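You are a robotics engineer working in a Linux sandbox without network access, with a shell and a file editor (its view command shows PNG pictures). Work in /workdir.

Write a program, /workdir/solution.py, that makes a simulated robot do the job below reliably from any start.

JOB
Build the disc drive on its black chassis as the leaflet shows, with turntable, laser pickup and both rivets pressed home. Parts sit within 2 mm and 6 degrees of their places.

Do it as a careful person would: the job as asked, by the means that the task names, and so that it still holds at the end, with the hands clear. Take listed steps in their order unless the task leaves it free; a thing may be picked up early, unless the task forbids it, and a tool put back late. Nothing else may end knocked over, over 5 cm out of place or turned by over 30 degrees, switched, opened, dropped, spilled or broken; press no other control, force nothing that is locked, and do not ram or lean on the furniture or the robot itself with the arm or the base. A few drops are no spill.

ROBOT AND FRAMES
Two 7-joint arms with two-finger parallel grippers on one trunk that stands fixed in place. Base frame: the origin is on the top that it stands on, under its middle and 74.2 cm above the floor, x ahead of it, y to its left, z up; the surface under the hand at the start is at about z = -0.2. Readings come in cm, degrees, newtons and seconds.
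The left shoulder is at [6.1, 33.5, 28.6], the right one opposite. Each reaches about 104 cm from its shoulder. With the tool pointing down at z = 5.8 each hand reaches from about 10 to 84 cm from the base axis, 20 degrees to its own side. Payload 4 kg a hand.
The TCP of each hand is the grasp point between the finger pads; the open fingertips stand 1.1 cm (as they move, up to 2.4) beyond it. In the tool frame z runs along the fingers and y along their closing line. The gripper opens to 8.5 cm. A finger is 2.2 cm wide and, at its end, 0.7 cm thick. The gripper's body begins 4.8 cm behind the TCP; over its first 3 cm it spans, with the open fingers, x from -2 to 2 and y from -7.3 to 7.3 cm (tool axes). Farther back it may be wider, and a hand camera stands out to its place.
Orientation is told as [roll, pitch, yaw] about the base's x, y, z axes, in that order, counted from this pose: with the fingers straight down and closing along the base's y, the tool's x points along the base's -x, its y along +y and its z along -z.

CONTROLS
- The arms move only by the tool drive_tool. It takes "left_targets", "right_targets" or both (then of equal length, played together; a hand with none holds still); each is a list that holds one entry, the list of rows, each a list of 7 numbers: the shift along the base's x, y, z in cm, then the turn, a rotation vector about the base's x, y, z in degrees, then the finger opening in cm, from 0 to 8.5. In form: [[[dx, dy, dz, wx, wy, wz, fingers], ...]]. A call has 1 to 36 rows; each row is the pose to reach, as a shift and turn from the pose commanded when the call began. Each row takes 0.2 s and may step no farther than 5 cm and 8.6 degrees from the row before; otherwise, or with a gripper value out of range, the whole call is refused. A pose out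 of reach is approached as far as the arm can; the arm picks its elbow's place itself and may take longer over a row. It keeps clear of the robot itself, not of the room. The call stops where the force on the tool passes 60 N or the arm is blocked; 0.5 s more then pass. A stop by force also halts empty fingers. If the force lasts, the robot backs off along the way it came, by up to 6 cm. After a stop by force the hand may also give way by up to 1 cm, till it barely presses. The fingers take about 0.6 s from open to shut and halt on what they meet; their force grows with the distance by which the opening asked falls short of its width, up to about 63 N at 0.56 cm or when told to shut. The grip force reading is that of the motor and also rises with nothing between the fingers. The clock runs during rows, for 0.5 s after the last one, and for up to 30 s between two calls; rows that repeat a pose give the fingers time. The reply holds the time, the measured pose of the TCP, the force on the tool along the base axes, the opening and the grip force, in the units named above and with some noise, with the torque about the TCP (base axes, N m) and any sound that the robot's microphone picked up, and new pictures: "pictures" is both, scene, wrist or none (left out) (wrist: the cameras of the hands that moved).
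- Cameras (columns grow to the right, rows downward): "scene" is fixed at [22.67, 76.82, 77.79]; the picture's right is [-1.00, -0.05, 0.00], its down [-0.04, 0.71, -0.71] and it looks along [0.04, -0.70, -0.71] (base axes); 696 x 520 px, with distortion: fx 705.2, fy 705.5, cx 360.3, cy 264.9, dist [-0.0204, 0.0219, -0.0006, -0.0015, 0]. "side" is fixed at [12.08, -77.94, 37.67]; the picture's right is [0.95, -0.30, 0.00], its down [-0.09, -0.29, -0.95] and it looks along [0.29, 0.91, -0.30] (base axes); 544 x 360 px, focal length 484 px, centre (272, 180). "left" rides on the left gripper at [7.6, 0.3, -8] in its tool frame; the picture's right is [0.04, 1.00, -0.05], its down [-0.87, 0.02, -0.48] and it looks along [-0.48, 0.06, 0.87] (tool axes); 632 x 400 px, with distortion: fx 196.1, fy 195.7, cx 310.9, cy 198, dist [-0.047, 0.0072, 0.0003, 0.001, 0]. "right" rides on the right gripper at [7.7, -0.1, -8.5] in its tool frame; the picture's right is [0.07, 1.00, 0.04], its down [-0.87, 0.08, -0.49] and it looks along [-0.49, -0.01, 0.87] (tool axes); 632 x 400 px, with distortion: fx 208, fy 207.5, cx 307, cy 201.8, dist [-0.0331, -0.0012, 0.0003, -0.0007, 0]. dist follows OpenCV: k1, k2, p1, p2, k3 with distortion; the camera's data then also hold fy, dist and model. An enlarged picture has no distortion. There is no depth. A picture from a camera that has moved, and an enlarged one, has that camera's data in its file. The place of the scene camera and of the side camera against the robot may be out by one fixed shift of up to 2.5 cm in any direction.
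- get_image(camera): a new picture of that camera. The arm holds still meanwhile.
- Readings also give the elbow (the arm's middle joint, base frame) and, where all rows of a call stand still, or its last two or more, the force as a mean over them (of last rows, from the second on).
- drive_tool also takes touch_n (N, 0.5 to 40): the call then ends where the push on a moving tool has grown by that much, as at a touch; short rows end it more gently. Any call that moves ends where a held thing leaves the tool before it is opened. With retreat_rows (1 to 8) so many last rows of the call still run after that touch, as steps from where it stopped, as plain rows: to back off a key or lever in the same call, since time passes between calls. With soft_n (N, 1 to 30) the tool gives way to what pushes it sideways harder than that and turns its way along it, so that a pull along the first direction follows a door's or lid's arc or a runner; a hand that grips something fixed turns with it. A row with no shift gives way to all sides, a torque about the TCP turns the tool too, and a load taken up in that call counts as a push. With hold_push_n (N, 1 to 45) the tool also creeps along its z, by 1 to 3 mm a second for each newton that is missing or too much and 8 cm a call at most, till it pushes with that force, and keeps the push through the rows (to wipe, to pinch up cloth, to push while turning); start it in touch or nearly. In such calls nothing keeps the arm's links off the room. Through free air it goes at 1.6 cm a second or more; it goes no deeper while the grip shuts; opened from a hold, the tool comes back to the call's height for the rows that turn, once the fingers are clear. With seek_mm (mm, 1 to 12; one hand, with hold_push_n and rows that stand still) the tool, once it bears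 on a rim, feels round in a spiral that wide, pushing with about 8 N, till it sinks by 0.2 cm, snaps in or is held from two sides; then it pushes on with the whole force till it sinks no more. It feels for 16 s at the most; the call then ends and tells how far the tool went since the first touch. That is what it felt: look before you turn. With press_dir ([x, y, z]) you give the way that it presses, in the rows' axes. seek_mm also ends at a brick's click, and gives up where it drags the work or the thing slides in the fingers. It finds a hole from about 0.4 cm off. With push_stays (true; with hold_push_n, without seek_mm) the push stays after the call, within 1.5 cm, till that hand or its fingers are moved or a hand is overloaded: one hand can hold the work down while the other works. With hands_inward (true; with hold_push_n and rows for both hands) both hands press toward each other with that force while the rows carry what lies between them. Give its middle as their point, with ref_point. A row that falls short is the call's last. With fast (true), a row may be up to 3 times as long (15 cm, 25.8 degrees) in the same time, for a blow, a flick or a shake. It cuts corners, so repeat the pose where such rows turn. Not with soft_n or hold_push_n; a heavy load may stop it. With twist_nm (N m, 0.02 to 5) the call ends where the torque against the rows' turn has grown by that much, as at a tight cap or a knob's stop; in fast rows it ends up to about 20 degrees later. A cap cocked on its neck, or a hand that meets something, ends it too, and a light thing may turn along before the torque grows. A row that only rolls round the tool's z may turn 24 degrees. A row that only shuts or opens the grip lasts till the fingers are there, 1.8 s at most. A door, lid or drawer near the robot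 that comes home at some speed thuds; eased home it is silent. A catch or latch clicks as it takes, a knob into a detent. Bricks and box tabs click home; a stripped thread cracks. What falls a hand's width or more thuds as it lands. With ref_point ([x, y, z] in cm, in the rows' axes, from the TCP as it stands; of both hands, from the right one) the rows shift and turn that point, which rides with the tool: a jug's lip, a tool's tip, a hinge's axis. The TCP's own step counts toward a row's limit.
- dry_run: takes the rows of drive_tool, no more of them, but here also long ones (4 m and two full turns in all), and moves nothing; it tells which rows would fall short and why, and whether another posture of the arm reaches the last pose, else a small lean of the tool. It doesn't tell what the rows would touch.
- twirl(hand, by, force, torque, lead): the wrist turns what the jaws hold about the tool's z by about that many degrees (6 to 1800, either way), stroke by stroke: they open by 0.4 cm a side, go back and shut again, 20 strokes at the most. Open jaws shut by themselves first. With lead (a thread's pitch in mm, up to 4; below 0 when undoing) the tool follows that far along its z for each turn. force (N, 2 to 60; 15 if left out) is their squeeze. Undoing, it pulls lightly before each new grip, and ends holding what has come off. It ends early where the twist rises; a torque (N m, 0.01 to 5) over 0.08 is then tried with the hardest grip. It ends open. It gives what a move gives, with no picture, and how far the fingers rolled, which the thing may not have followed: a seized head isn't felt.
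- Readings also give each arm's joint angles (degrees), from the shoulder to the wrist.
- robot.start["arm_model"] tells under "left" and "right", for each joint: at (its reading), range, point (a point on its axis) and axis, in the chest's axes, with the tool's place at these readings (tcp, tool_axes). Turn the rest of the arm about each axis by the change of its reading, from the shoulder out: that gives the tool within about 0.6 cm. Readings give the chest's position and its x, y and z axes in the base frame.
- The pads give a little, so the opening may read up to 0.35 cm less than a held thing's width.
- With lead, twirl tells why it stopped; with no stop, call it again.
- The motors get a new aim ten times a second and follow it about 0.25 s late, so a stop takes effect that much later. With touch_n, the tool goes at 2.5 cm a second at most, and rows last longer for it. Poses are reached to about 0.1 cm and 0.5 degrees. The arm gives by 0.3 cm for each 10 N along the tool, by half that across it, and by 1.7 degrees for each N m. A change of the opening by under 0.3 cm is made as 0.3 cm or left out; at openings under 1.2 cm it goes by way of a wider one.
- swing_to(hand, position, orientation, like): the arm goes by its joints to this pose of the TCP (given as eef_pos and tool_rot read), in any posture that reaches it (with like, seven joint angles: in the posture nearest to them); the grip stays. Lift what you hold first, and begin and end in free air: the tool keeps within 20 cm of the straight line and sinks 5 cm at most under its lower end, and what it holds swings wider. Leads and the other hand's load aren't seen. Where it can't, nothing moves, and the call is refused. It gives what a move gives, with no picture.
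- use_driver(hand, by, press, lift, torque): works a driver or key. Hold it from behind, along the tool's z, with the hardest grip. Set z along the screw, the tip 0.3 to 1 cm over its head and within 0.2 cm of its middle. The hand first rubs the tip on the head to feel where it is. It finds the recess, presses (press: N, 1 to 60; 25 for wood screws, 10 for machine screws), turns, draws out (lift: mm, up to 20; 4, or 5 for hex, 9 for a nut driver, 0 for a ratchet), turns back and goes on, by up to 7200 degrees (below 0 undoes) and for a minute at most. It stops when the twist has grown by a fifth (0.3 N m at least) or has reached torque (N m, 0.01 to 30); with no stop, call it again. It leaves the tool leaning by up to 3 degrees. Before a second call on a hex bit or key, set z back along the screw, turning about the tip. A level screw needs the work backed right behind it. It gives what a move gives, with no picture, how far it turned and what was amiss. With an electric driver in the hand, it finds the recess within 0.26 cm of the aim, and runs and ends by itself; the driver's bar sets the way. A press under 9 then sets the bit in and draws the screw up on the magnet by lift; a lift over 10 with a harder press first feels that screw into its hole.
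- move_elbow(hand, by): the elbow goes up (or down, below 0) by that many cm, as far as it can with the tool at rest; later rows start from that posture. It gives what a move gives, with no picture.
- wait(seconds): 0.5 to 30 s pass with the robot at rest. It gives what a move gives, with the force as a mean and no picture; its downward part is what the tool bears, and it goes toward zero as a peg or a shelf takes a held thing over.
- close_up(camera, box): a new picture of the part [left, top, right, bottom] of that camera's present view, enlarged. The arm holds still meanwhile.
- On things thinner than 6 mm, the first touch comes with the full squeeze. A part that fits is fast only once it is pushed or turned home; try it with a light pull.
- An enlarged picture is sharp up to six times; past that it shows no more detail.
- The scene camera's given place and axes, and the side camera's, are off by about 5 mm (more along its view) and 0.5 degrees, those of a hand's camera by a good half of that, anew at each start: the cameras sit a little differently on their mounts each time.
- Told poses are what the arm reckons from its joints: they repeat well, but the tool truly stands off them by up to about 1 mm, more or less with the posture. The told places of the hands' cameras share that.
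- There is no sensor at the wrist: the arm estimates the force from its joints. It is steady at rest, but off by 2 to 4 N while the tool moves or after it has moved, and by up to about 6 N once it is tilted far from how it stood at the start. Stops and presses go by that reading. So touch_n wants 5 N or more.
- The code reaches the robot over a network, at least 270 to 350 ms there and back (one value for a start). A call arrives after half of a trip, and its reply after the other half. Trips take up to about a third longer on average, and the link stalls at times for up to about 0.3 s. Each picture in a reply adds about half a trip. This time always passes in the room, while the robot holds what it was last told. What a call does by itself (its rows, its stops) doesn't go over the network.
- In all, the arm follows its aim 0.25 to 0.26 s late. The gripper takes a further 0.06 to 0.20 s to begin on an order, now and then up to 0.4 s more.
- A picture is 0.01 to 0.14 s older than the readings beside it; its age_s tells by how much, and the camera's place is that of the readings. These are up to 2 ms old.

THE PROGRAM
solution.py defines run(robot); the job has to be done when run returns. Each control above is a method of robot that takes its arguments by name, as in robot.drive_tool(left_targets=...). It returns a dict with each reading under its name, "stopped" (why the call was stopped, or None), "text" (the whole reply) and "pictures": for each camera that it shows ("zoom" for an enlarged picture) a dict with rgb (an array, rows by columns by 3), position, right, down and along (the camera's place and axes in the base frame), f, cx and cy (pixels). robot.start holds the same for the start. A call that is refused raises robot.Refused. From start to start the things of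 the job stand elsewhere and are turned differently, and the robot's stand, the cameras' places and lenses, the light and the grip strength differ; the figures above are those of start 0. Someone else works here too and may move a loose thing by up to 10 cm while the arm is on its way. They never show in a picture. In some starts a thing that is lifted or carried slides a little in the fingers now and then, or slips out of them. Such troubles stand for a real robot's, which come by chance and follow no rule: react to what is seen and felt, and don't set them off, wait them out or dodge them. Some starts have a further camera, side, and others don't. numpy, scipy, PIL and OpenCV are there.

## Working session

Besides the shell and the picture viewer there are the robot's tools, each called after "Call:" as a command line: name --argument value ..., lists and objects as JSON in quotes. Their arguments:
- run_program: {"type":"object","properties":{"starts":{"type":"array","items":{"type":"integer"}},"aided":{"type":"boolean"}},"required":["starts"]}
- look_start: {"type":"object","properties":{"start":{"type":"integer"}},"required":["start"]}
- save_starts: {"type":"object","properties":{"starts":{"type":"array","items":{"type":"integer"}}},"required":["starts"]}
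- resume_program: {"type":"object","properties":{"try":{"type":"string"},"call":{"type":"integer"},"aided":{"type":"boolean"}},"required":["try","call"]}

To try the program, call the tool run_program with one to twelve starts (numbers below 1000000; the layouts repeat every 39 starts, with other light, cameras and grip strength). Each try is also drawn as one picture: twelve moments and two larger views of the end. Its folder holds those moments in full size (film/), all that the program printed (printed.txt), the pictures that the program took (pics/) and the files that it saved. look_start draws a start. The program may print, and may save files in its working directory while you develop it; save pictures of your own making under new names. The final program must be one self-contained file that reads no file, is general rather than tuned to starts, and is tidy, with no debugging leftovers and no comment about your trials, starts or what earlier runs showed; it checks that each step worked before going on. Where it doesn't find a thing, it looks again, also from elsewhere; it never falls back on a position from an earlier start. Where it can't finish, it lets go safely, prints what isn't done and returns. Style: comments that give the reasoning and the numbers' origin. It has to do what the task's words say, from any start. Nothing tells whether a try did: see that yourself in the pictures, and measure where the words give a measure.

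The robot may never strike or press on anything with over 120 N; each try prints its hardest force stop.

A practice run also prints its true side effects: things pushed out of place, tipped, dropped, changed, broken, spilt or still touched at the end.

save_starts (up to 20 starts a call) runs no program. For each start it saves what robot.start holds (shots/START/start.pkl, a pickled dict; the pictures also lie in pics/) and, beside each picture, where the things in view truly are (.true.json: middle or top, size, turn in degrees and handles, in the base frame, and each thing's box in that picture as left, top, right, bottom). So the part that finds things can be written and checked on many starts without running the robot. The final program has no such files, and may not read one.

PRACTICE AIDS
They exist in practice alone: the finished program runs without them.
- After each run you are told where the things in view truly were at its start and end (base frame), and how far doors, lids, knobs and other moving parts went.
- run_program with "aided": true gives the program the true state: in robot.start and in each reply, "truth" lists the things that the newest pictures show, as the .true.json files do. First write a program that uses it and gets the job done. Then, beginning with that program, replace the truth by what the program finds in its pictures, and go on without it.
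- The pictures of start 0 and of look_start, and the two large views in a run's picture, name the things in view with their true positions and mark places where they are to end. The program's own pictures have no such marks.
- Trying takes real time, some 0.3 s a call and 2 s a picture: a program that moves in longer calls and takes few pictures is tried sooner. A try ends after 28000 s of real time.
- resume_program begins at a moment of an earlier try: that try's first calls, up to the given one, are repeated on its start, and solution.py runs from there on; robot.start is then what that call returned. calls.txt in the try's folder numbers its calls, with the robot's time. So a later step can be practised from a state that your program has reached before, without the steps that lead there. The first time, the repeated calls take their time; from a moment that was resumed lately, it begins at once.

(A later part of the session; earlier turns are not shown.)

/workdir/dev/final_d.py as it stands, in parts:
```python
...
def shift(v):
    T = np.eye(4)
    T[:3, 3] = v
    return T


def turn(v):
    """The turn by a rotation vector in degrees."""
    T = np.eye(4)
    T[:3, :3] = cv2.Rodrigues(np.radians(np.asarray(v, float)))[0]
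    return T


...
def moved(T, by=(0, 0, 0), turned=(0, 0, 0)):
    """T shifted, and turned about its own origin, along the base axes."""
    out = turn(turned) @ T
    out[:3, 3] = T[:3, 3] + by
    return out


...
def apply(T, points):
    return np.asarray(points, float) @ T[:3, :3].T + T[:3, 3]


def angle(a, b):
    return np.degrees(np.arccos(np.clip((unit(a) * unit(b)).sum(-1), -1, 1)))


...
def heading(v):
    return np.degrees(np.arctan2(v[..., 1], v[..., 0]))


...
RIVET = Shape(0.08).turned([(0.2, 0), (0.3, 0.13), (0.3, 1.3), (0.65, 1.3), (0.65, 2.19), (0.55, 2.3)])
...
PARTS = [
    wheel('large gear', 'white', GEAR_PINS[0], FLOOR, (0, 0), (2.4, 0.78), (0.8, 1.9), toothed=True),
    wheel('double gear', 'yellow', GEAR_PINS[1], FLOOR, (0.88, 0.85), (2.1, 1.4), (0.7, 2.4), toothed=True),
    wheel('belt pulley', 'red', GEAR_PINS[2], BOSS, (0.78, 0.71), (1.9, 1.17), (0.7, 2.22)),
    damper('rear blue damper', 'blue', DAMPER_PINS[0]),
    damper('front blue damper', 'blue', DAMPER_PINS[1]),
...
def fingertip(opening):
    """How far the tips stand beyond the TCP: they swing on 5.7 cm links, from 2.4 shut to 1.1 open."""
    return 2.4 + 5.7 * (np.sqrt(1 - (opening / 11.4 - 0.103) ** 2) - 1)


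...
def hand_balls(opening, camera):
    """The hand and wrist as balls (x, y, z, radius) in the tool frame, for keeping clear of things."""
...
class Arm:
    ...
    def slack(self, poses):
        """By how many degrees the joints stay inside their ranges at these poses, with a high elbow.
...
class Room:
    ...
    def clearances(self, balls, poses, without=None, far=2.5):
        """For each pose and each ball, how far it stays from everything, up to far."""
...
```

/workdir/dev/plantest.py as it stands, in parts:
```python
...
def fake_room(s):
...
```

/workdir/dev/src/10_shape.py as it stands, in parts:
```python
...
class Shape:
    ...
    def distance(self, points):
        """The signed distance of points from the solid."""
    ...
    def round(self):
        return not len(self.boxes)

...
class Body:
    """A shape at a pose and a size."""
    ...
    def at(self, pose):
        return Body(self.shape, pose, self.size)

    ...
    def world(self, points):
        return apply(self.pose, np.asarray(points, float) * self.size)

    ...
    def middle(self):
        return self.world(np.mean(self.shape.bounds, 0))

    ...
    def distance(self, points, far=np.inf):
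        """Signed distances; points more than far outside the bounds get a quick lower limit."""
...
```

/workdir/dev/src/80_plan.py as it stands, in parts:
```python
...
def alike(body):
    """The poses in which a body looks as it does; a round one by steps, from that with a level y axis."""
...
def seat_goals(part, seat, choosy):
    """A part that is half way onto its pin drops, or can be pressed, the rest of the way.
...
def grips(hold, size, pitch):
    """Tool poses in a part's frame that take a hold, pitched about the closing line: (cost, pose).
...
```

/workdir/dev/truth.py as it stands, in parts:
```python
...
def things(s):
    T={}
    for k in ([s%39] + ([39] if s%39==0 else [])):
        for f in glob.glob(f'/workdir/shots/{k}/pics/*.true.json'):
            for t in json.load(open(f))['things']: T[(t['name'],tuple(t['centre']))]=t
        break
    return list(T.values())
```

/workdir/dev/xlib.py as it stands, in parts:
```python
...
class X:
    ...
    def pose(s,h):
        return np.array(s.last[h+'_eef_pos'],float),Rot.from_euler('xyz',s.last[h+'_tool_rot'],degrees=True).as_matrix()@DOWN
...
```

```bash
cd /workdir && export OMP_NUM_THREADS=1; for sz in 0.925 0.935 0.95 0.97; do timeout 200 python3 dev/margin.py 12 $sz 3 15 37; done; cat dev/src/40_arm.py | sed -n 1,140p
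```

```text
L3 s0.93 front rivet: LOOSE (90,0.00) NONE | 
L15 s0.93 front rivet: LOOSE (90,0.00) NONE | 
L37 s0.93 front rivet: LOOSE (90,0.00) NONE | 
L3 s0.94 front rivet: LOOSE (90,0.00) NONE | 
L15 s0.94 front rivet: LOOSE (90,0.00) NONE | 
L37 s0.94 front rivet: LOOSE (90,0.00) NONE | 
L3 s0.95 front rivet: (90,0.00) l c29 24/66/0.69 | 
L15 s0.95 front rivet: (90,0.00) r c28 24/66/0.69 | 
L37 s0.95 front rivet: (90,0.00) l c28 24/66/0.69 | 
L3 s0.97 front rivet: (90,0.00) l c28 24/66/0.71 | 
L15 s0.97 front rivet: (90,0.00) r c26 18/72/0.71 | 
L37 s0.97 front rivet: (90,0.00) l c27 18/72/0.71 | 


# ------------------------------------------------------------------------------------------------
# The hand and the arm
# ------------------------------------------------------------------------------------------------

DOWN = np.diag([-1.0, 1, -1, 1])                # the tool's axes at zero roll, pitch and yaw
UPPER_ARM, FOREARM, WRIST = 42.08, 31.44, 30.95  # between the joints of arm_model, and on to the TCP
PAD_WIDTH, PAD_THICK, WIDEST = 2.2, 0.72, 8.5
HIGH = 36.0     # a TCP height at which the fingers pass over the leaflet, the tallest thing about
SIGHT = unit(np.array([0, -0.27, 1]))           # where in a camera's view things are best looked at
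# The pale sides of the shut pads, in the tool frame. They show how the camera really sits on the hand.
PLATES = Shape(0.06).box((1.09, 1.1), (0.09, 0.565), (-1.21, 2.22)).box((1.09, 1.1), (-0.565, -0.09), (-1.21, 2.22))


class Trouble(Exception):
    """A step didn't go as planned."""


def fingertip(opening):
    """How far the tips stand beyond the TCP: they swing on 5.7 cm links, from 2.4 shut to 1.1 open."""
    return 2.4 + 5.7 * (np.sqrt(1 - (opening / 11.4 - 0.103) ** 2) - 1)


def hand_shape(opening):
    """The hand as far as it blocks its own camera's view, drawn a little large."""
    shape, gap, tip = Shape(1), opening / 2, fingertip(opening)
    for side in (-1, 1):
        for half, ys, zs in ((1.22, (-0.12, 0.7), (tip - 3.8, tip + 0.05)), (0.9, (0, 1.5), (tip - 4, tip - 0.7)),
                             (1.5, (0, 3.3), (-9, tip - 3.6)), (2.1, (-1.0, 1.5), (-8, tip - 3.75))):
            shape.box((-half, half), side * (gap + np.array(ys)), zs)
    return shape.box((-2, 2), (-4, 4), (-12, -4.8))


def hand_balls(opening, camera):
    """The hand and wrist as balls (x, y, z, radius) in the tool frame, for keeping clear of things."""
    gap, tip = opening / 2, fingertip(opening)
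    knuckle = np.array([5.5, -6.35]) + opening / WIDEST * np.array([0.7, -2.35])
    r = PAD_THICK / 2
    finger = [(x, gap + r, tip - z, r) for x in (-0.74, -0.25, 0.25, 0.74) for z in (r, 0.9, 1.5, 2.3, 3.2)]
    finger += [(x, gap, tip, 0) for x in (-1.1, 1.1)]
    finger += [(x, gap + PAD_THICK, tip - z, 0) for x in (-1.1, 1.1) for z in (0, 0.4, 0.8, 1.3)]
    finger += [(x, gap + 0.92, tip - z, 0.55) for x in (-0.3, 0.3) for z in (1.4, 2.1, 2.9)]
    finger += [(x, gap + 0.75, tip - 4.45, 0.7) for x in (-1.35, -0.45, 0.45, 1.35)]
    finger += [(x, gap / 2 + 1.05, tip / 2 - 6.1, 1.0) for x in (-1.1, 1.1)]
    finger += [(x, gap + 2.55, tip - 5.1, 0.8) for x in (-0.7, 0.7)]
    finger += [(0, gap + 1.6, tip - 4.2, 0.95), (0, *knuckle, 1.5),
               (0, *(knuckle + (gap + 2.55, tip - 5.1)) / 2, 1.5)]
    balls = [(x, side * y, z, r) for side in (-1, 1) for x, y, z, r in finger]
    balls += [(x, y, z, 3.4) for x in (-1.5, 1.5) for y in (-1.5, 1.5) for z in (-9.7, -12.5)]
    balls += [(0, 0, -7.5, 2.7), (0, 0, -15.5, 5), (0, 0, -19, 5.2), (0, 0, -24, 5.8), (0, 0, -30, 7)]
    balls += [(*apply(camera, (0, 0, -1.2)), 3.3), (5, 0, -12, 2.5), *[(5.3, y, -17, 3) for y in (-3, 0, 3)]]
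    return np.array(balls)


def skin(body):
    """Some points of a body, as balls without a radius."""
    return np.pad(body.world(body.shape.points[::8]), ((0, 0), (0, 1)))


class Arm:
    def __init__(self, robot, side):
        self.robot, self.side = robot, side
        start = robot.start
        model = start['arm_model'][side]
        self.shoulder = np.add(start['chest position'], (*model['point'][0][:2], model['point'][1][2]))
        out = turn(np.sign(self.shoulder[1]) * 45 * Z)     # parked, it points away from the work
        self.park = shift(self.shoulder * (1, 1, 0)) @ out @ shift((46, 0, HIGH)) @ turn(180 * Z) @ DOWN
        self.roll_sense = np.sign(model['axis'][6][2])    # how the last joint's reading follows the yaw
        self.snaps = 0              # push fits heard to go home, less those heard to pop out
        self.note(start)
        self.command, self.readings = self.pose, 1
        self.opening = WIDEST       # as asked for; width is as measured
        self.held = None            # the body in the fingers, in the tool frame
        self.lens = start['pictures'].get(side) or robot.get_image(camera=side)['pictures'][side]
        self.told_mount = inv(self.pose) @ camera_pose(self.lens)
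        self.mount = self.told_mount
        self.gains = np.ones(3)     # the camera's white balance
        self.doubt = 0              # grows if its told poses disagree, or it falls short of its goals

    def note(self, reply):
        self.reply = reply
        heard = str(reply.get('heard'))
        self.snaps += heard.count('snap') - heard.count('pop')
        self.pose = shift(reply[self.side + '_eef_pos'])
        self.pose[:3, :3] = Rotation.from_euler('xyz', reply[self.side + '_tool_rot'], degrees=True).as_matrix()
        self.pose = self.pose @ DOWN
        self.width = reply[self.side + '_width']
        self.grip = reply[self.side + '_gripper_force']
        self.force = np.array(reply[self.side + '_force'])
        self.joints = np.array(reply[self.side + '_joint angles'])
        self.elbow = np.array(reply[self.side + '_elbow'])

    @property
    def holding(self):
        return self.grip > 0.8 and self.width > 0.3

    @property
    def load(self):
        """The held body in the base frame."""
        return self.held.at(self.pose @ self.held.pose)

    def near(self, pose, cm, degrees):
        miss = change(self.pose, pose)
        return norm(miss[:3]) < cm and norm(miss[3:]) < degrees

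    # Reach

    def wrist(self, poses):
        return poses[..., :3, 3] - WRIST * poses[..., :3, 2]

    def high_elbow(self, poses):
        """Where the elbow is for these tool poses when it stands as high as it can."""
        out = self.wrist(poses) - self.shoulder
        far, along = norm(out)[..., None], unit(out)
        ahead = (UPPER_ARM ** 2 - FOREARM ** 2 + far ** 2) / (2 * far)
        rise = np.sqrt(np.maximum(UPPER_ARM ** 2 - ahead ** 2, 0))
        return self.shoulder + ahead * along + rise * unit(Z - along * along[..., 2:])

    def slack(self, poses):
        """By how many degrees the joints stay inside their ranges at these poses, with a high elbow.

        The wrist is also kept from lying straight or bending backward, and the upper arm from standing
        upright: there the joints may flip over into a posture that has its stops in the way.
        """
        wrist, elbow, pointing = self.wrist(poses), self.high_elbow(poses), poses[..., :3, 2]
        out, forearm = wrist - self.shoulder, unit(wrist - elbow)
        bend = np.degrees(np.arccos(np.clip((norm(out) ** 2 - UPPER_ARM ** 2 - FOREARM ** 2)
                                            / (2 * UPPER_ARM * FOREARM), -1, 1)))
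        hinge = np.cross(forearm, pointing)
        pitch = angle(forearm, pointing)
        return np.min([145 - bend, (bend - 8) / 3, 117 - pitch, pitch - 16,
                       (120 - angle(hinge, np.cross(Z, out))) / 2,
                       (168 - angle(hinge, -poses[..., :3, 1])) / 2,
                       86 - angle(elbow - self.shoulder, out * (1, 1, 0)),
                       norm(out[..., :2]) - 15], axis=0)

    def coordinates(self, poses):
        """Tool poses as distance and bearing from the shoulder, height, lean and yaw. The yaw counts on
        from the middle of the last joint's range. So an even change from one such set to another goes
```

```bash
cd /workdir && cat > dev/margin2.py <<'E'
# which side (pick or place) bars each rivet grip: margin2.py K SIZE layouts...
import sys; B=sys.argv[1:]; sys.argv=['x','0','0']
exec(open('dev/mc.py').read())
k=int(B[0]); SZ=float(B[1])
_tc=true_chassis
def true_chassis(s):
    c=_tc(s); return Body(c.shape,c.pose,SZ)
for s in map(int,B[2:]):
    room,ch=fake_room(s); part=PARTS[k]
    print('L',s,ch.pose[:3,3].round(1),heading(ch.pose[:3,0]).round())
    seat=lambda p:Body(p.shape,ch.pose@shift(np.multiply(p.seat,ch.size)),ch.size)
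    for p in PARTS[:k]: room.things[p]=seat(p)
    for p in PARTS[k+1:]: room.things.pop(p,None)
    b=Body(RIVET,turn(90*Y),ch.size); body=room.things[part]=b.at(moved(b.pose,ch.world((-20,0,0))-(*b.middle[:2],b.lowest)))
    goals=seat_goals(part,seat(part),False)
    for h,hold in enumerate(part.holds[:2]):
      for pitch in range(57,85,3):
        fam=grips(hold,body.size,pitch); out=[]
        for arm,fl in itertools.product(room.arms,(0,1)):
            flip=turn(180*fl*Z); width=body.size*hold.width
            if not fam: continue
            places=goals.poses@fam[0][1]@flip
            sl=np.minimum(arm.slack(places),arm.slack(shift(6*Z)@places))
            best=(-9,); 
            for cost,g in fam:
                g=g@flip; balls=hand_balls(width+.5,arm.mount); shut=hand_balls(width,arm.mount); balls=np.r_[balls,shut[shut[:,2]>fingertip(width)-.5]]
                pk=alike(body)@g; pk=pk[angle(pk[:,:3,2],-Z)<50]
                if not len(pk): continue
                a=room.clearances(balls,pk,part,far=.3).min(1).max()
                if a<0: continue
                ok=sl>2
                if not ok.any(): continue
                c=room.clearances(balls,shift(goals.lifts[-1]*Z)@(goals.poses@g)[ok],part,far=.3).min(1)
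                best=max(best,(min(a,c.max()),a,c.max(),sl[ok][c.argmax()],cost))
            out.append('%s%d maxsl %.0f '%(arm.side[0],fl,sl.max())+' '.join('%.2f'%x for x in best[1:]))
        print('  hold',h,'pitch',pitch,' | '.join(out),flush=True)
E
export OMP_NUM_THREADS=1; (timeout 500 python3 dev/margin2.py 12 0.92 15 > /tmp/a.txt 2>&1 &); sleep 3; timeout 500 python3 dev/margin2.py 12 0.92 3; sleep 3; cat /tmp/a.txt
```

```text
L 3 [29.4  3.6  0.7] -92.0
  hold 0 pitch 57 r0 maxsl 7 0.03 -0.07 2.38 6.70 | r1 maxsl 31 0.03 -0.07 4.64 6.70 | l0 maxsl 4 0.03 -0.07 3.47 6.70 | l1 maxsl 31 0.03 -0.07 12.24 6.70
  hold 0 pitch 60 r0 maxsl 7 0.02 -0.72 6.20 3.30 | r1 maxsl 31 0.07 -0.10 4.20 6.70 | l0 maxsl 3 0.07 -0.10 3.06 6.70 | l1 maxsl 31 0.07 -0.10 9.30 6.70
  hold 0 pitch 63 r0 maxsl 7 0.01 -0.86 5.78 6.49 | r1 maxsl 31 0.01 0.06 3.98 6.49 | l0 maxsl 3 0.01 0.06 2.70 6.49 | l1 maxsl 31 0.01 0.06 6.40 6.49
  hold 0 pitch 66 r0 maxsl 7 0.04 -0.92 5.42 4.39 | r1 maxsl 31 0.06 0.04 3.99 6.49 | l0 maxsl 3 0.06 0.04 2.37 6.49 | l1 maxsl 30 0.06 0.04 3.53 6.49
  hold 0 pitch 69 r0 maxsl 7 0.04 -0.62 5.10 4.39 | r1 maxsl 31 0.04 -0.31 4.21 6.70 | l0 maxsl 3 0.04 0.22 2.08 6.70 | l1 maxsl 29 0.04 -0.41 6.35 6.70
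  hold 0 pitch 72 r0 maxsl 7 0.23 -0.30 4.82 6.70 | r1 maxsl 30 0.16 -0.42 21.93 6.49 | l0 maxsl 3 0.04 -2.00 2.54 4.39 | l1 maxsl 30 0.03 -0.92 7.14 6.91
  hold 0 pitch 75 r0 maxsl 6 0.16 0.18 2.07 7.25 | r1 maxsl 30 0.05 -0.63 19.65 7.67 | l0 maxsl 3 0.05 -0.85 2.61 4.39 | l1 maxsl 30 0.05 -1.41 8.07 7.67
  hold 0 pitch 78 r0 maxsl 6 0.18 0.28 4.38 7.46 | r1 maxsl 28 0.10 -1.17 17.38 7.88 | l0 maxsl 3 0.01 -2.31 2.68 3.25 | l1 maxsl 28 0.10 -1.88 9.14 7.88
  hold 0 pitch 81 r0 maxsl 5 0.26 0.27 4.22 8.13 | r1 maxsl 28 0.20 -1.74 25.11 8.55 | l0 maxsl 3 0.30 -0.92 2.12 8.13 | l1 maxsl 28 0.20 -1.72 2.12 8.55
  hold 0 pitch 84 r0 maxsl 5 0.24 0.26 4.05 3.34 | r1 maxsl 28 0.20 -2.43 12.97 4.69 | l0 maxsl 4 0.22 0.24 2.54 3.65 | l1 maxsl 27 0.20 -2.37 3.54 4.69
  hold 1 pitch 57 r0 maxsl 26 0.30 -1.35 16.35 8.06 | r1 maxsl 26 0.30 -1.65 8.73 8.06 | l0 maxsl 23 0.30 -1.35 4.61 8.06 | l1 maxsl 23 0.30 -1.35 12.69 7.77
  hold 1 pitch 60 r0 maxsl 26 0.30 -1.35 18.14 7.10 | r1 maxsl 26 0.30 -1.65 10.60 7.77 | l0 maxsl 23 0.30 -1.35 10.83 7.77 | l1 maxsl 23 0.30 -1.35 10.83 7.52
  hold 1 pitch 63 r0 maxsl 25 0.09 -1.45 19.85 6.77 | r1 maxsl 25 0.05 -1.53 10.53 6.77 | l0 maxsl 25 0.30 -1.35 8.96 7.77 | l1 maxsl 25 0.30 -1.35 8.96 7.77
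  hold 1 pitch 66 r0 maxsl 23 0.30 -1.35 12.53 7.52 | r1 maxsl 23 0.30 -1.35 4.71 7.52 | l0 maxsl 25 0.30 -1.35 7.07 7.52 | l1 maxsl 25 0.30 -1.35 16.35 7.52
  hold 1 pitch 69 r0 maxsl 24 0.30 -1.35 14.47 7.07 | r1 maxsl 24 0.30 -1.35 2.29 7.07 | l0 maxsl 25 0.30 -1.35 5.17 7.07 | l1 maxsl 25 0.30 -1.35 14.53 7.07
  hold 1 pitch 72 r0 maxsl 26 0.30 -1.35 16.35 7.07 | r1 maxsl 26 0.30 -1.65 8.73 7.07 | l0 maxsl 23 0.30 -1.35 4.61 7.07 | l1 maxsl 23 0.30 -1.35 12.69 7.07
  hold 1 pitch 75 r0 maxsl 26 0.30 -1.35 18.14 6.27 | r1 maxsl 26 0.30 -1.65 10.60 7.07 | l0 maxsl 23 0.30 -1.35 10.83 7.07 | l1 maxsl 23 0.30 -1.35 10.83 7.07
  hold 1 pitch 78 r0 maxsl 25 0.09 -1.45 19.85 6.77 | r1 maxsl 25 0.05 -1.53 10.53 6.77 | l0 maxsl 25 0.30 -1.35 8.96 7.07 | l1 maxsl 25 0.30 -1.35 8.96 7.07
  hold 1 pitch 81 r0 maxsl 23 0.30 -1.35 12.53 7.28 | r1 maxsl 23 0.30 -1.35 4.71 7.28 | l0 maxsl 25 0.30 -1.35 7.07 7.28 | l1 maxsl 25 0.30 -1.35 16.35 7.28
  hold 1 pitch 84 r0 maxsl 24 0.30 -1.35 14.47 7.28 | r1 maxsl 24 0.30 -1.35 2.29 7.28 | l0 maxsl 25 0.30 -1.35 5.17 7.28 | l1 maxsl 25 0.30 -1.35 14.53 7.28
L 15 [35.8 -0.5  0.7] -84.0
  hold 0 pitch 57 r0 maxsl 7 0.03 -0.07 6.17 6.70 | r1 maxsl 30 0.03 -0.07 16.90 6.70 | l0 maxsl 8 0.03 -0.07 6.77 6.70 | l1 maxsl 29 0.03 -0.07 22.29 6.70
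  hold 0 pitch 60 r0 maxsl 6 0.07 -0.10 2.29 6.70 | r1 maxsl 30 0.07 -0.10 7.24 6.70 | l0 maxsl 7 0.07 -0.10 3.14 6.70 | l1 maxsl 30 0.07 -0.10 22.46 6.70
  hold 0 pitch 63 r0 maxsl 6 0.01 0.06 4.69 6.49 | r1 maxsl 29 0.01 0.06 7.17 6.49 | l0 maxsl 7 0.01 0.01 2.86 6.49 | l1 maxsl 30 0.01 0.06 22.65 6.49
  hold 0 pitch 66 r0 maxsl 6 0.06 0.04 4.23 6.49 | r1 maxsl 29 0.06 0.04 7.30 6.49 | l0 maxsl 7 0.06 -0.01 2.18 6.49 | l1 maxsl 30 0.06 0.04 22.83 6.49
  hold 0 pitch 69 r0 maxsl 6 0.04 0.22 3.81 6.70 | r1 maxsl 30 0.04 -0.43 7.62 6.70 | l0 maxsl 7 0.04 -1.22 4.85 4.39 | l1 maxsl 30 0.04 -0.11 10.85 6.70
  hold 0 pitch 72 r0 maxsl 6 0.10 0.04 3.44 6.70 | r1 maxsl 30 0.03 -0.95 8.14 6.91 | l0 maxsl 7 0.04 -0.69 4.50 4.39 | l1 maxsl 30 0.03 -0.64 23.18 6.91
  hold 0 pitch 75 r0 maxsl 6 0.07 -0.00 3.49 3.45 | r1 maxsl 30 0.05 -1.45 8.83 7.67 | l0 maxsl 7 0.08 -0.27 4.18 2.96 | l1 maxsl 30 0.11 -0.73 22.96 7.46
  hold 0 pitch 78 r0 maxsl 6 0.18 0.30 3.22 7.46 | r1 maxsl 30 0.10 -1.49 30.18 7.88 | l0 maxsl 7 0.23 0.19 3.91 7.25 | l1 maxsl 30 0.10 -1.11 20.69 7.88
  hold 0 pitch 81 r0 maxsl 6 0.26 0.30 2.98 8.13 | r1 maxsl 29 0.20 -2.12 27.85 8.55 | l0 maxsl 7 0.26 0.30 3.68 8.13 | l1 maxsl 28 0.20 -1.50 27.99 8.55
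  hold 0 pitch 84 r0 maxsl 6 0.24 0.30 2.75 3.34 | r1 maxsl 27 0.22 -2.69 25.58 3.65 | l0 maxsl 5 0.24 0.30 3.44 3.34 | l1 maxsl 26 0.20 -2.18 25.68 4.69
  hold 1 pitch 57 r0 maxsl 25 0.25 -1.35 9.68 6.70 | r1 maxsl 25 0.25 -1.35 9.68 6.70 | l0 maxsl 25 0.30 -1.35 14.63 7.77 | l1 maxsl 25 0.30 -1.35 14.63 7.77
  hold 1 pitch 60 r0 maxsl 24 0.30 -1.35 5.73 7.77 | r1 maxsl 24 0.30 -1.35 5.73 7.77 | l0 maxsl 24 0.30 -1.35 12.63 7.52 | l1 maxsl 24 0.30 -1.35 12.63 7.52
  hold 1 pitch 63 r0 maxsl 23 0.30 -1.35 4.23 7.28 | r1 maxsl 23 0.30 -1.35 4.23 7.28 | l0 maxsl 24 0.30 -1.35 20.16 7.77 | l1 maxsl 24 0.30 -1.35 20.16 7.77
  hold 1 pitch 66 r0 maxsl 24 0.30 -1.35 6.73 7.07 | r1 maxsl 24 0.30 -1.35 6.73 7.07 | l0 maxsl 26 0.30 -1.35 18.40 7.52 | l1 maxsl 26 0.30 -1.35 18.40 7.52
  hold 1 pitch 69 r0 maxsl 26 0.10 -1.35 7.61 6.02 | r1 maxsl 26 0.10 -1.35 7.61 6.02 | l0 maxsl 25 0.30 -1.35 16.56 7.07 | l1 maxsl 25 0.30 -1.35 16.56 7.07
  hold 1 pitch 72 r0 maxsl 25 0.25 -1.35 9.68 6.90 | r1 maxsl 25 0.25 -1.35 9.68 6.90 | l0 maxsl 25 0.30 -1.35 14.63 7.07 | l1 maxsl 25 0.30 -1.35 14.63 7.07
  hold 1 pitch 75 r0 maxsl 24 0.30 -1.35 5.73 7.07 | r1 maxsl 24 0.30 -1.35 5.73 7.07 | l0 maxsl 24 0.30 -1.35 21.81 7.07 | l1 maxsl 24 0.30 -1.35 21.81 7.07
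  hold 1 pitch 78 r0 maxsl 23 0.30 -1.35 4.23 7.07 | r1 maxsl 23 0.30 -1.35 4.23 7.07 | l0 maxsl 24 0.30 -1.35 20.16 7.07 | l1 maxsl 24 0.30 -1.35 20.16 7.07
  hold 1 pitch 81 r0 maxsl 24 0.30 -1.35 6.73 7.28 | r1 maxsl 24 0.30 -1.35 6.73 7.28 | l0 maxsl 26 0.30 -1.35 18.40 7.28 | l1 maxsl 26 0.30 -1.35 18.40 7.28
  hold 1 pitch 84 r0 maxsl 26 0.10 -1.35 7.61 6.02 | r1 maxsl 26 0.10 -1.35 7.61 6.02 | l0 maxsl 25 0.30 -1.35 16.56 7.28 | l1 maxsl 25 0.30 -1.35 16.56 7.28
```

```bash
cd /workdir && cat dev/src/50_room.py | sed -n 1,100p; cat > dev/margin3.py <<'E'
# per approach yaw: slack and nearest obstacle for the rivet grips: margin3.py K SIZE layouts...
import sys; B=sys.argv[1:]; sys.argv=['x','0','0']
exec(open('dev/mc.py').read())
k=int(B[0]); SZ=float(B[1])
_tc=true_chassis
def true_chassis(s):
    c=_tc(s); return Body(c.shape,c.pose,SZ)
for s in map(int,B[2:]):
    room,ch=fake_room(s); part=PARTS[k]
    print('L',s,ch.pose[:3,3].round(1),heading(ch.pose[:3,0]).round())
    seat=lambda p:Body(p.shape,ch.pose@shift(np.multiply(p.seat,ch.size)),ch.size)
    for p in PARTS[:k]: room.things[p]=seat(p)
    for p in PARTS[k+1:]: room.things.pop(p,None)
    b=Body(RIVET,turn(90*Y),ch.size); body=room.things[part]=b.at(moved(b.pose,ch.world((-20,0,0))-(*b.middle[:2],b.lowest)))
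    hold=part.holds[0]; width=body.size*hold.width; S=seat(part); ALL=dict(room.things)
    for pitch in (66,72,78):
      for arm in room.arms:
        balls=hand_balls(width+.5,arm.mount); shut=hand_balls(width,arm.mount); balls=np.r_[balls,shut[shut[:,2]>fingertip(width)-.5]]
        G=[]
        for cost,g in grips(hold,body.size,pitch):
            g=g@turn(180*Z); pk=alike(body)@g; pk=pk[angle(pk[:,:3,2],-Z)<50]
            a=room.clearances(balls,pk,part,far=.3).min(1).max()
            if a>0.06: G.append((a,g))
        o=[]
        for spin in range(0,360,5):
            T=np.array([S.pose@turn(spin*Z)@g for a,g in G])
            if not len(T): break
            sl=min(arm.slack(T[0]),arm.slack(shift(6*Z)@T[0]))
            if sl<2: continue
            T=shift(.56*1.3*SZ*Z)@T; c=room.clearances(balls,T,part,far=.3).min(1); i=c.argmax()
            if c[i]<-1.2: continue
            P=apply(T[i],balls[:,:3]); d={getattr(n,'name',n):(bb.distance(P)-balls[:,3]).min() for n,bb in ALL.items() if n is not part}; n=min(d,key=d.get)
            o.append('%d:sl%.0f %.2f %s'%(spin,sl,c[i],n[-6:]))
        print('  ',pitch,arm.side,len(G),'grips',' | '.join(o),flush=True)
E
export OMP_NUM_THREADS=1; timeout 500 python3 dev/margin3.py 12 0.92 3 15 37
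```

```text
# ------------------------------------------------------------------------------------------------
# Getting about
# ------------------------------------------------------------------------------------------------

class Room:
    """What stands round the hands, and the moves that keep clear of it. One arm works at a time."""

    def __init__(self, robot):
        self.arms = Arm(robot, 'right'), Arm(robot, 'left')
        self.arm = self.arms[0]     # the one at work
        stands = Shape(5).turned([(6.5, -1), (6.5, 22)])    # the mast's foot between the arms
        for arm in self.arms:
            x, y = arm.shoulder[:2]
            stands.turned([(5.7, -1), (5.7, 20), (9, 20), (9, 70)], (x, y))     # with the room that the robot keeps free
            stands.box((x - 5.2, x + 5.2), (y - 5.2, y + 5.2), (-1, 1.5))
        self.things = {'stands': Body(stands, np.eye(4))}    # by name; parts by their Part
        self.snags = []             # tool poses that the fingers have failed to get down to
        self.table = HIGH - 14      # till the top has been looked at, the hands stay well above it

    def clearances(self, balls, poses, without=None, far=2.5):
        """For each pose and each ball, how far it stays from everything, up to far."""
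        centres = balls[:, :3] @ poses[:, :3, :3].transpose(0, 2, 1) + poses[:, None, :3, 3]
        gaps = centres[..., 2] - self.table - balls[:, 3]
        for name, body in self.things.items():
            near = norm(centres - body.middle) - balls[:, 3] < body.radius + far
            if name is not without and near.any():
                radii = np.broadcast_to(balls[:, 3], near.shape)[near]
                gaps[near] = np.minimum(gaps[near], body.distance(centres[near], radii + far) - radii)
        return np.minimum(gaps, far)

    def space(self, points, without):
        """How far these points lie from everything but the ground."""
        return np.min([body.distance(points) for name, body in self.things.items() if name not in (without, 'board')], 0)

    def bulk(self, arm):
        """The balls of a hand as it is now, and as it will be once its fingers have moved."""
        return np.r_[hand_balls(arm.width, arm.mount), skin(arm.held) if arm.held else hand_balls(arm.opening, arm.mount)]

    def route(self, arm, start, goal, balls, without=None):
        """The corners of the shortest clear way between two poses, or None. It may rise at the start,
        come down at the end, and go by one pose between them at which the arm is at ease."""
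        ends = np.array([start, goal])
        a, b = arm.coordinates(ends)
        end_gaps, slack = self.clearances(balls, ends, without).min(1), min(arm.slack(ends).min(), 1) - 1

        @functools.cache
        def clear(*leg):
            poses = arm.steps(np.array(leg), 1.2, 4)
            if arm.slack(poses).min() < slack:
                return False
            # The arm cuts corners at speed, so it gets 1.5 cm, except where it leaves or nears an end.
            away = norm(poses[:, None, :3, 3] - ends[:, :3, 3])
            aside = norm(poses[:, None, :2, 3] - ends[:, :2, 3])
            wanted = np.minimum(1.5, (np.minimum(end_gaps - 0.15, 0.4) + 0.25 * aside + 0.02 * away).min(1))
            return (self.clearances(balls, poses, without, far=1.6).min(1) >= wanted).all()

        firsts, lasts = ([end + (0, 0, up, 0, 0, 0) for up in (0, 3, 7, 13, 22)] for end in (a, b))
        vias = [[np.r_[radius, c[1], z, 0, 0, c[5]]] for c in np.linspace(a, b, 5)
                for radius in (38, 47, 56) for z in (16, 26, HIGH)]
        ways = [np.array([a, first, *via, last, b]) for first, via, last in itertools.product(firsts, [[]] + vias, lasts)]
        for corners in sorted(ways, key=lambda way: norm(np.diff(way[:, :3], axis=0)).sum() + 10 * len(way)):
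            if all(clear(tuple(p), tuple(q)) for p, q in zip(corners, corners[1:])):
                return corners
        return None

    def follow(self, arm, corners):
        """Drives along a route. Each corner is held for a row, and the elbow is put right after
        every 70 degrees of turning."""
        poses = []
        for leg in zip(corners, corners[1:]):
            if norm(leg[1] - leg[0]) > 0.02:
                poses += poses[-1:] + list(arm.steps(leg, 4.7, 8.1))
        while poses:
            count = next((i for i, pose in enumerate(poses) if norm(change(arm.pose, pose)[3:]) > 70), len(poses))
            stop = arm.drive(poses[:count])
            if stop:
                raise Trouble('the %s hand stopped on its way: %s' % (arm.side, stop))
            arm.raise_elbow()
            if count == len(poses) or not arm.near(poses[count - 1], 1, 4):
                return
            poses = poses[count - 1:]

    def travel(self, arm, goal):
        if arm is not self.arm:
            self.park()
            self.arm = arm
        for _ in range(3):
            corners = self.route(arm, arm.command, goal, self.bulk(arm))
            if corners is None:
                break
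            self.follow(arm, corners)
            if arm.near(goal, 0.5, 2.5):
                return
        arm.doubt += 0.5
        raise Trouble('the %s hand found no way to its goal' % arm.side)

    def park(self):
        self.travel(self.arm, self.arm.park)
L 3 [29.4  3.6  0.7] -92.0
   66 right 9 grips 15:sl4 -0.15 bridge | 20:sl9 -0.15 bridge | 25:sl14 -0.15 bridge | 30:sl19 -0.15 bridge | 35:sl22 -0.29 hassis | 40:sl24 -0.87 hassis | 240:sl26 -0.94 stands | 245:sl28 -0.22 hassis | 250:sl29 -0.20 hassis
   66 left 9 grips 0:sl4 -0.15 bridge | 145:sl22 -0.85 hassis | 150:sl20 -0.32 hassis | 155:sl15 -0.15 bridge | 160:sl11 -0.15 bridge | 165:sl6 -0.15 bridge | 310:sl30 -0.15 bridge | 315:sl28 -0.15 bridge | 320:sl25 -1.13 stands | 355:sl6 -0.15 bridge
   72 right 15 grips 15:sl5 -1.05 board | 20:sl10 -1.05 board | 25:sl15 -1.05 board | 30:sl20 -1.05 board | 240:sl22 -0.42 stands | 245:sl26 -0.22 hassis | 250:sl28 -0.22 hassis
   72 left 15 grips 155:sl17 -1.12 board | 160:sl12 -1.12 board | 165:sl7 -1.12 board | 170:sl3 -1.12 board | 310:sl26 -1.08 board | 315:sl23 -1.12 board
   78 right 23 grips 240:sl17 -1.17 board | 245:sl21 -1.05 board | 250:sl24 -1.05 board
   78 left 23 grips 
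L 15 [35.8 -0.5  0.7] -84.0
   66 right 9 grips 0:sl7 -0.15 bridge | 5:sl12 -0.15 bridge | 10:sl17 -0.15 bridge | 15:sl21 -0.15 bridge | 20:sl24 -0.15 bridge | 25:sl26 -0.15 bridge | 30:sl29 -0.15 bridge | 35:sl31 -0.60 hassis | 40:sl30 -1.15 hassis | 185:sl2 -0.15 bridge | 190:sl6 -0.15 bridge | 195:sl9 -0.22 stands | 230:sl29 -0.58 block | 235:sl31 -0.22 hassis | 355:sl3 -0.15 bridge
   66 left 9 grips 140:sl28 -0.78 hassis | 145:sl25 -0.25 hassis | 150:sl23 -0.15 bridge | 155:sl20 -0.15 bridge | 160:sl16 -0.15 bridge | 165:sl11 -0.15 bridge | 170:sl6 -0.15 bridge | 290:sl30 -0.15 bridge | 295:sl29 -0.15 bridge | 335:sl4 -0.15 bridge
   72 right 15 grips 0:sl8 -1.15 board | 5:sl13 -1.15 board | 10:sl18 -1.15 board | 15:sl21 -1.15 board | 20:sl24 -1.15 board | 25:sl27 -1.15 board | 30:sl29 -1.15 board | 195:sl4 -1.15 board | 235:sl30 -0.89 board | 355:sl3 -1.15 board
   72 left 15 grips 145:sl26 -1.16 hassis | 150:sl23 -0.84 board | 155:sl21 -0.84 board | 160:sl16 -0.84 board | 165:sl12 -0.84 board | 170:sl7 -0.84 board | 290:sl30 -0.01 bridge | 295:sl28 -0.01 bridge | 300:sl25 -0.90 stands
   78 right 23 grips 
   78 left 23 grips 285:sl30 -1.11 stands | 290:sl27 -0.82 board | 295:sl24 -0.82 board | 300:sl21 -1.11 board
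L 37 [ 36.6 -12.2   0.6] -88.0
   66 right 9 grips 0:sl8 -0.15 bridge | 5:sl13 -0.15 bridge | 10:sl17 -0.15 bridge | 15:sl21 -0.15 bridge | 20:sl23 -0.15 bridge | 25:sl25 -0.15 bridge | 30:sl27 -0.15 bridge | 35:sl29 -0.56 hassis | 40:sl31 -1.08 hassis | 150:sl2 -0.15 bridge | 155:sl4 -0.15 bridge | 160:sl6 -0.15 bridge | 165:sl8 -0.15 bridge | 170:sl10 -0.15 bridge | 175:sl12 -0.15 bridge | 180:sl15 -0.15 bridge | 185:sl17 -0.15 bridge | 190:sl20 -0.15 bridge | 195:sl23 -0.15 bridge | 200:sl26 -0.15 bridge | 205:sl28 -0.29 block | 210:sl30 -0.71 block | 215:sl31 -1.11 block | 225:sl27 -0.79 block | 355:sl4 -0.15 bridge
   66 left 9 grips 145:sl23 -0.84 hassis | 150:sl20 -0.25 hassis | 155:sl16 -0.24 board | 160:sl13 -0.24 board | 165:sl9 -0.24 board | 170:sl5 -0.24 board | 270:sl23 -0.15 bridge | 275:sl25 -0.15 bridge | 280:sl27 -1.14 stands
   72 right 15 grips 0:sl10 -0.93 board | 5:sl14 -0.93 board | 10:sl19 -0.93 board | 15:sl21 -0.93 board | 20:sl24 -0.93 board | 25:sl26 -0.93 board | 30:sl28 -0.97 hassis | 165:sl2 -0.93 board | 170:sl5 -0.93 board | 175:sl7 -0.93 board | 180:sl10 -0.93 board | 185:sl12 -0.93 board | 190:sl15 -0.93 board | 195:sl18 -0.93 board | 200:sl21 -0.93 board | 355:sl5 -0.93 board
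   72 left 15 grips 270:sl22 -0.50 stands | 275:sl24 -0.50 hassis | 280:sl27 -0.51 stands
   78 right 23 grips 
   78 left 23 grips 
```

```bash
cd /workdir && sed -i 's/g=g@turn(180\*Z); pk=/pk=/; s/if sl<2: continue/if sl<0: continue/; s/for pitch in (66,72,78)/for pitch in (66,72,75,78)/' dev/margin3.py && export OMP_NUM_THREADS=1; timeout 500 python3 dev/margin3.py 12 0.92 3 15 37; timeout 500 python3 dev/margin3.py 11 0.92 23
```

```text
L 3 [29.4  3.6  0.7] -92.0
   66 right 9 grips 50:sl1 -0.73 skirts | 240:sl5 -0.94 stands | 245:sl5 -0.22 hassis | 250:sl4 -0.20 hassis
   66 left 9 grips 0:sl1 -0.15 bridge | 5:sl0 -0.15 bridge | 170:sl0 -0.15 bridge | 310:sl2 -0.15 bridge | 315:sl2 -0.15 bridge | 320:sl3 -1.13 stands | 355:sl1 -0.15 bridge
   72 right 15 grips 15:sl1 0.21 bridge | 240:sl5 -0.30 stands | 245:sl4 0.12 hassis | 250:sl3 0.09 hassis | 255:sl2 -1.15 stands
   72 left 15 grips 170:sl3 0.21 bridge | 310:sl1 0.21 bridge | 315:sl2 0.21 bridge | 320:sl2 -0.65 stands | 350:sl2 -0.76 stands | 355:sl0 0.12 bridge
   75 right 18 grips 10:sl1 0.30 bridge | 15:sl2 0.30 bridge | 235:sl5 -0.70 stands | 240:sl5 0.22 stands | 245:sl4 0.30 hassis | 250:sl3 0.27 hassis | 255:sl1 -1.06 stands
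   75 left 18 grips 165:sl0 0.30 bridge | 170:sl4 0.30 bridge | 310:sl1 0.30 bridge | 315:sl2 0.30 bridge | 320:sl2 -0.19 stands | 325:sl2 -0.86 stands | 345:sl3 -0.91 stands | 350:sl0 -0.29 stands
   78 right 23 grips 10:sl1 0.30 bridge | 15:sl3 0.30 bridge | 20:sl0 0.30 bridge | 235:sl5 -0.50 stands | 240:sl4 0.30 bridge | 245:sl3 0.30 bridge | 250:sl2 0.30 hassis | 255:sl1 -0.97 stands
   78 left 23 grips 165:sl1 0.30 bridge | 170:sl4 0.30 bridge | 255:sl1 -0.97 stands | 310:sl1 0.30 stands | 315:sl1 0.30 bridge | 320:sl2 0.30 stands | 325:sl2 -1.00 stands | 345:sl0 -1.11 stands
L 15 [35.8 -0.5  0.7] -84.0
   66 right 9 grips 30:sl1 -0.15 bridge | 35:sl2 -0.15 bridge | 40:sl3 -0.15 bridge | 45:sl4 -0.15 bridge | 50:sl5 -0.73 skirts | 185:sl2 -0.15 bridge | 190:sl6 -0.15 bridge | 195:sl6 -0.22 stands | 225:sl4 -0.48 stands | 230:sl3 -0.22 hassis | 235:sl2 -0.22 hassis
   66 left 9 grips 130:sl3 -0.73 skirts | 135:sl2 -0.21 hassis | 140:sl0 -0.16 hassis | 175:sl1 -0.15 bridge | 290:sl3 -0.15 bridge | 295:sl4 -0.15 bridge | 335:sl4 -0.15 bridge | 340:sl1 -0.15 bridge
   72 right 15 grips 35:sl1 0.21 bridge | 40:sl2 0.14 bridge | 45:sl3 0.04 bridge | 190:sl0 0.12 bridge | 195:sl4 -0.21 stands | 225:sl4 -0.36 bridge | 230:sl3 0.13 hassis | 235:sl1 0.12 hassis | 355:sl2 0.12 bridge
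   72 left 15 grips 135:sl1 0.04 bridge | 170:sl0 0.21 bridge | 175:sl2 0.21 bridge | 290:sl2 0.21 bridge | 295:sl3 0.21 bridge | 300:sl4 -0.76 stands
   75 right 18 grips 0:sl0 0.30 bridge | 35:sl1 0.30 bridge | 40:sl2 0.09 bridge | 45:sl3 -0.71 eaflet | 195:sl1 0.12 bridge | 200:sl5 -0.48 bridge | 205:sl6 -1.09 stands | 220:sl4 -0.48 bridge | 225:sl3 -0.00 stands | 230:sl2 0.30 hassis | 235:sl1 0.30 hassis | 355:sl3 0.26 bridge
   75 left 18 grips 135:sl0 -0.20 skirts | 170:sl1 0.30 bridge | 175:sl2 0.30 bridge | 285:sl0 -1.13 stands | 290:sl2 0.30 hassis | 295:sl3 0.30 bridge | 300:sl4 -0.27 stands | 305:sl5 -1.02 stands | 330:sl0 -0.44 bridge
   78 right 23 grips 0:sl1 0.30 bridge | 35:sl0 0.30 bridge | 40:sl2 0.23 eaflet | 200:sl3 -0.07 stands | 220:sl4 -0.27 stands | 225:sl3 0.30 stands | 230:sl2 0.30 bridge | 235:sl1 0.30 bridge | 355:sl4 0.30 bridge
   78 left 23 grips 135:sl0 -0.43 skirts | 170:sl2 0.30 bridge | 175:sl3 0.30 bridge | 290:sl1 0.30 hassis | 295:sl3 0.30 bridge | 300:sl4 0.30 stands
L 37 [ 36.6 -12.2   0.6] -88.0
   66 right 9 grips 40:sl1 -0.15 bridge | 45:sl1 -0.15 bridge | 50:sl2 -0.73 skirts | 160:sl0 -0.15 bridge | 165:sl1 -0.15 bridge | 170:sl1 -0.15 bridge | 175:sl2 -0.15 bridge | 180:sl2 -0.15 bridge | 185:sl2 -0.15 bridge | 190:sl2 -0.15 bridge | 195:sl2 -0.15 bridge | 200:sl2 -0.15 bridge | 205:sl1 -0.15 bridge | 210:sl1 -0.15 bridge | 215:sl0 -0.15 bridge
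   66 left 9 grips 130:sl9 -0.73 skirts | 135:sl8 -0.21 hassis | 140:sl6 -0.16 hassis | 145:sl4 -0.15 bridge | 150:sl2 -0.15 bridge | 270:sl4 -0.15 bridge | 275:sl6 -0.15 bridge | 280:sl7 -1.14 stands
   72 right 15 grips 45:sl1 0.04 bridge | 160:sl0 0.21 bridge | 165:sl1 0.21 bridge | 170:sl1 0.21 bridge | 175:sl2 0.21 bridge | 180:sl2 0.18 bridge | 185:sl2 0.12 bridge | 190:sl2 0.12 bridge | 195:sl2 0.08 bridge | 200:sl1 0.14 bridge | 205:sl1 0.21 bridge | 210:sl0 0.21 bridge | 350:sl1 0.12 bridge | 355:sl1 0.12 bridge
   72 left 15 grips 135:sl6 0.04 bridge | 140:sl5 0.14 bridge | 145:sl3 0.21 bridge | 150:sl0 0.21 bridge | 270:sl2 -0.01 stands | 275:sl4 0.17 hassis | 280:sl6 -0.30 bridge
   75 right 18 grips 45:sl0 -0.71 eaflet | 170:sl1 0.30 bridge | 175:sl2 0.30 bridge | 180:sl2 0.30 bridge | 185:sl2 0.26 bridge | 190:sl2 0.25 bridge | 195:sl2 0.21 bridge | 200:sl1 0.18 bridge | 205:sl1 0.30 bridge | 210:sl0 0.30 bridge | 350:sl1 0.25 bridge | 355:sl2 0.26 bridge
   75 left 18 grips 135:sl6 -0.20 skirts | 140:sl4 0.09 bridge | 145:sl2 0.30 bridge | 270:sl2 -0.03 stands | 275:sl4 0.24 hassis | 280:sl6 0.24 stands | 285:sl7 -0.64 stands
   78 right 23 grips 175:sl2 0.30 bridge | 180:sl2 0.30 bridge | 185:sl2 0.30 bridge | 190:sl2 0.30 bridge | 195:sl2 0.30 bridge | 200:sl1 0.30 bridge | 205:sl1 0.30 bridge | 350:sl2 0.30 bridge | 355:sl2 0.30 bridge
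   78 left 23 grips 135:sl6 -0.43 skirts | 140:sl4 0.23 bridge | 145:sl1 0.30 bridge | 270:sl1 -0.03 stands | 275:sl3 0.30 hassis | 280:sl5 0.30 hassis | 285:sl7 -0.48 stands
L 23 [ 30.  -16.9   0.6] -96.0
   66 right 9 grips 160:sl0 -0.15 bridge | 165:sl1 -0.15 bridge | 170:sl1 -0.15 bridge | 175:sl2 -0.15 bridge | 180:sl2 -0.15 bridge | 185:sl2 -0.15 bridge | 190:sl2 -0.15 bridge | 195:sl2 -0.15 bridge | 200:sl2 -0.15 bridge | 205:sl1 -0.15 bridge | 210:sl1 -0.15 bridge | 350:sl1 -0.15 bridge
   66 left 9 grips 155:sl8 -0.15 bridge | 160:sl5 -0.15 bridge | 165:sl3 -0.15 bridge | 170:sl1 -0.15 bridge | 265:sl2 -0.43 stands | 270:sl5 -0.15 bridge | 275:sl7 -0.15 bridge
   72 right 15 grips 160:sl0 0.14 bridge | 165:sl1 0.08 bridge | 170:sl1 0.12 bridge | 175:sl2 0.12 bridge | 180:sl2 0.18 bridge | 185:sl2 0.21 bridge | 190:sl2 0.21 bridge | 195:sl1 0.21 bridge | 200:sl1 0.21 bridge | 205:sl1 0.21 bridge | 350:sl2 0.21 bridge
   72 left 15 grips 155:sl6 -0.73 skirts | 160:sl4 0.14 bridge | 165:sl1 0.08 bridge | 265:sl1 -1.03 stands | 270:sl3 0.08 bridge | 275:sl5 0.04 bridge | 280:sl7 -0.99 stands
   75 right 18 grips 165:sl1 0.21 bridge | 170:sl1 0.25 bridge | 175:sl2 0.26 bridge | 180:sl2 0.30 bridge | 185:sl2 0.30 bridge | 190:sl2 0.30 bridge | 195:sl1 0.30 bridge | 200:sl1 0.30 bridge | 205:sl0 0.30 bridge | 350:sl3 0.30 bridge | 355:sl1 0.30 bridge
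   75 left 18 grips 155:sl5 -0.91 skirts | 160:sl3 0.18 bridge | 165:sl1 0.21 bridge | 270:sl2 0.04 bridge | 275:sl5 0.01 bridge | 280:sl7 -0.39 bridge
   78 right 23 grips 170:sl1 0.30 bridge | 175:sl2 0.30 bridge | 180:sl2 0.30 bridge | 185:sl2 0.30 bridge | 190:sl2 0.30 bridge | 195:sl1 0.30 bridge | 200:sl1 0.30 bridge | 205:sl0 0.30 bridge | 350:sl4 0.30 bridge | 355:sl1 0.30 bridge
   78 left 23 grips 155:sl5 -1.05 skirts | 160:sl2 0.30 bridge | 270:sl2 -0.16 bridge | 275:sl4 -0.19 bridge | 280:sl6 -0.12 bridge
```

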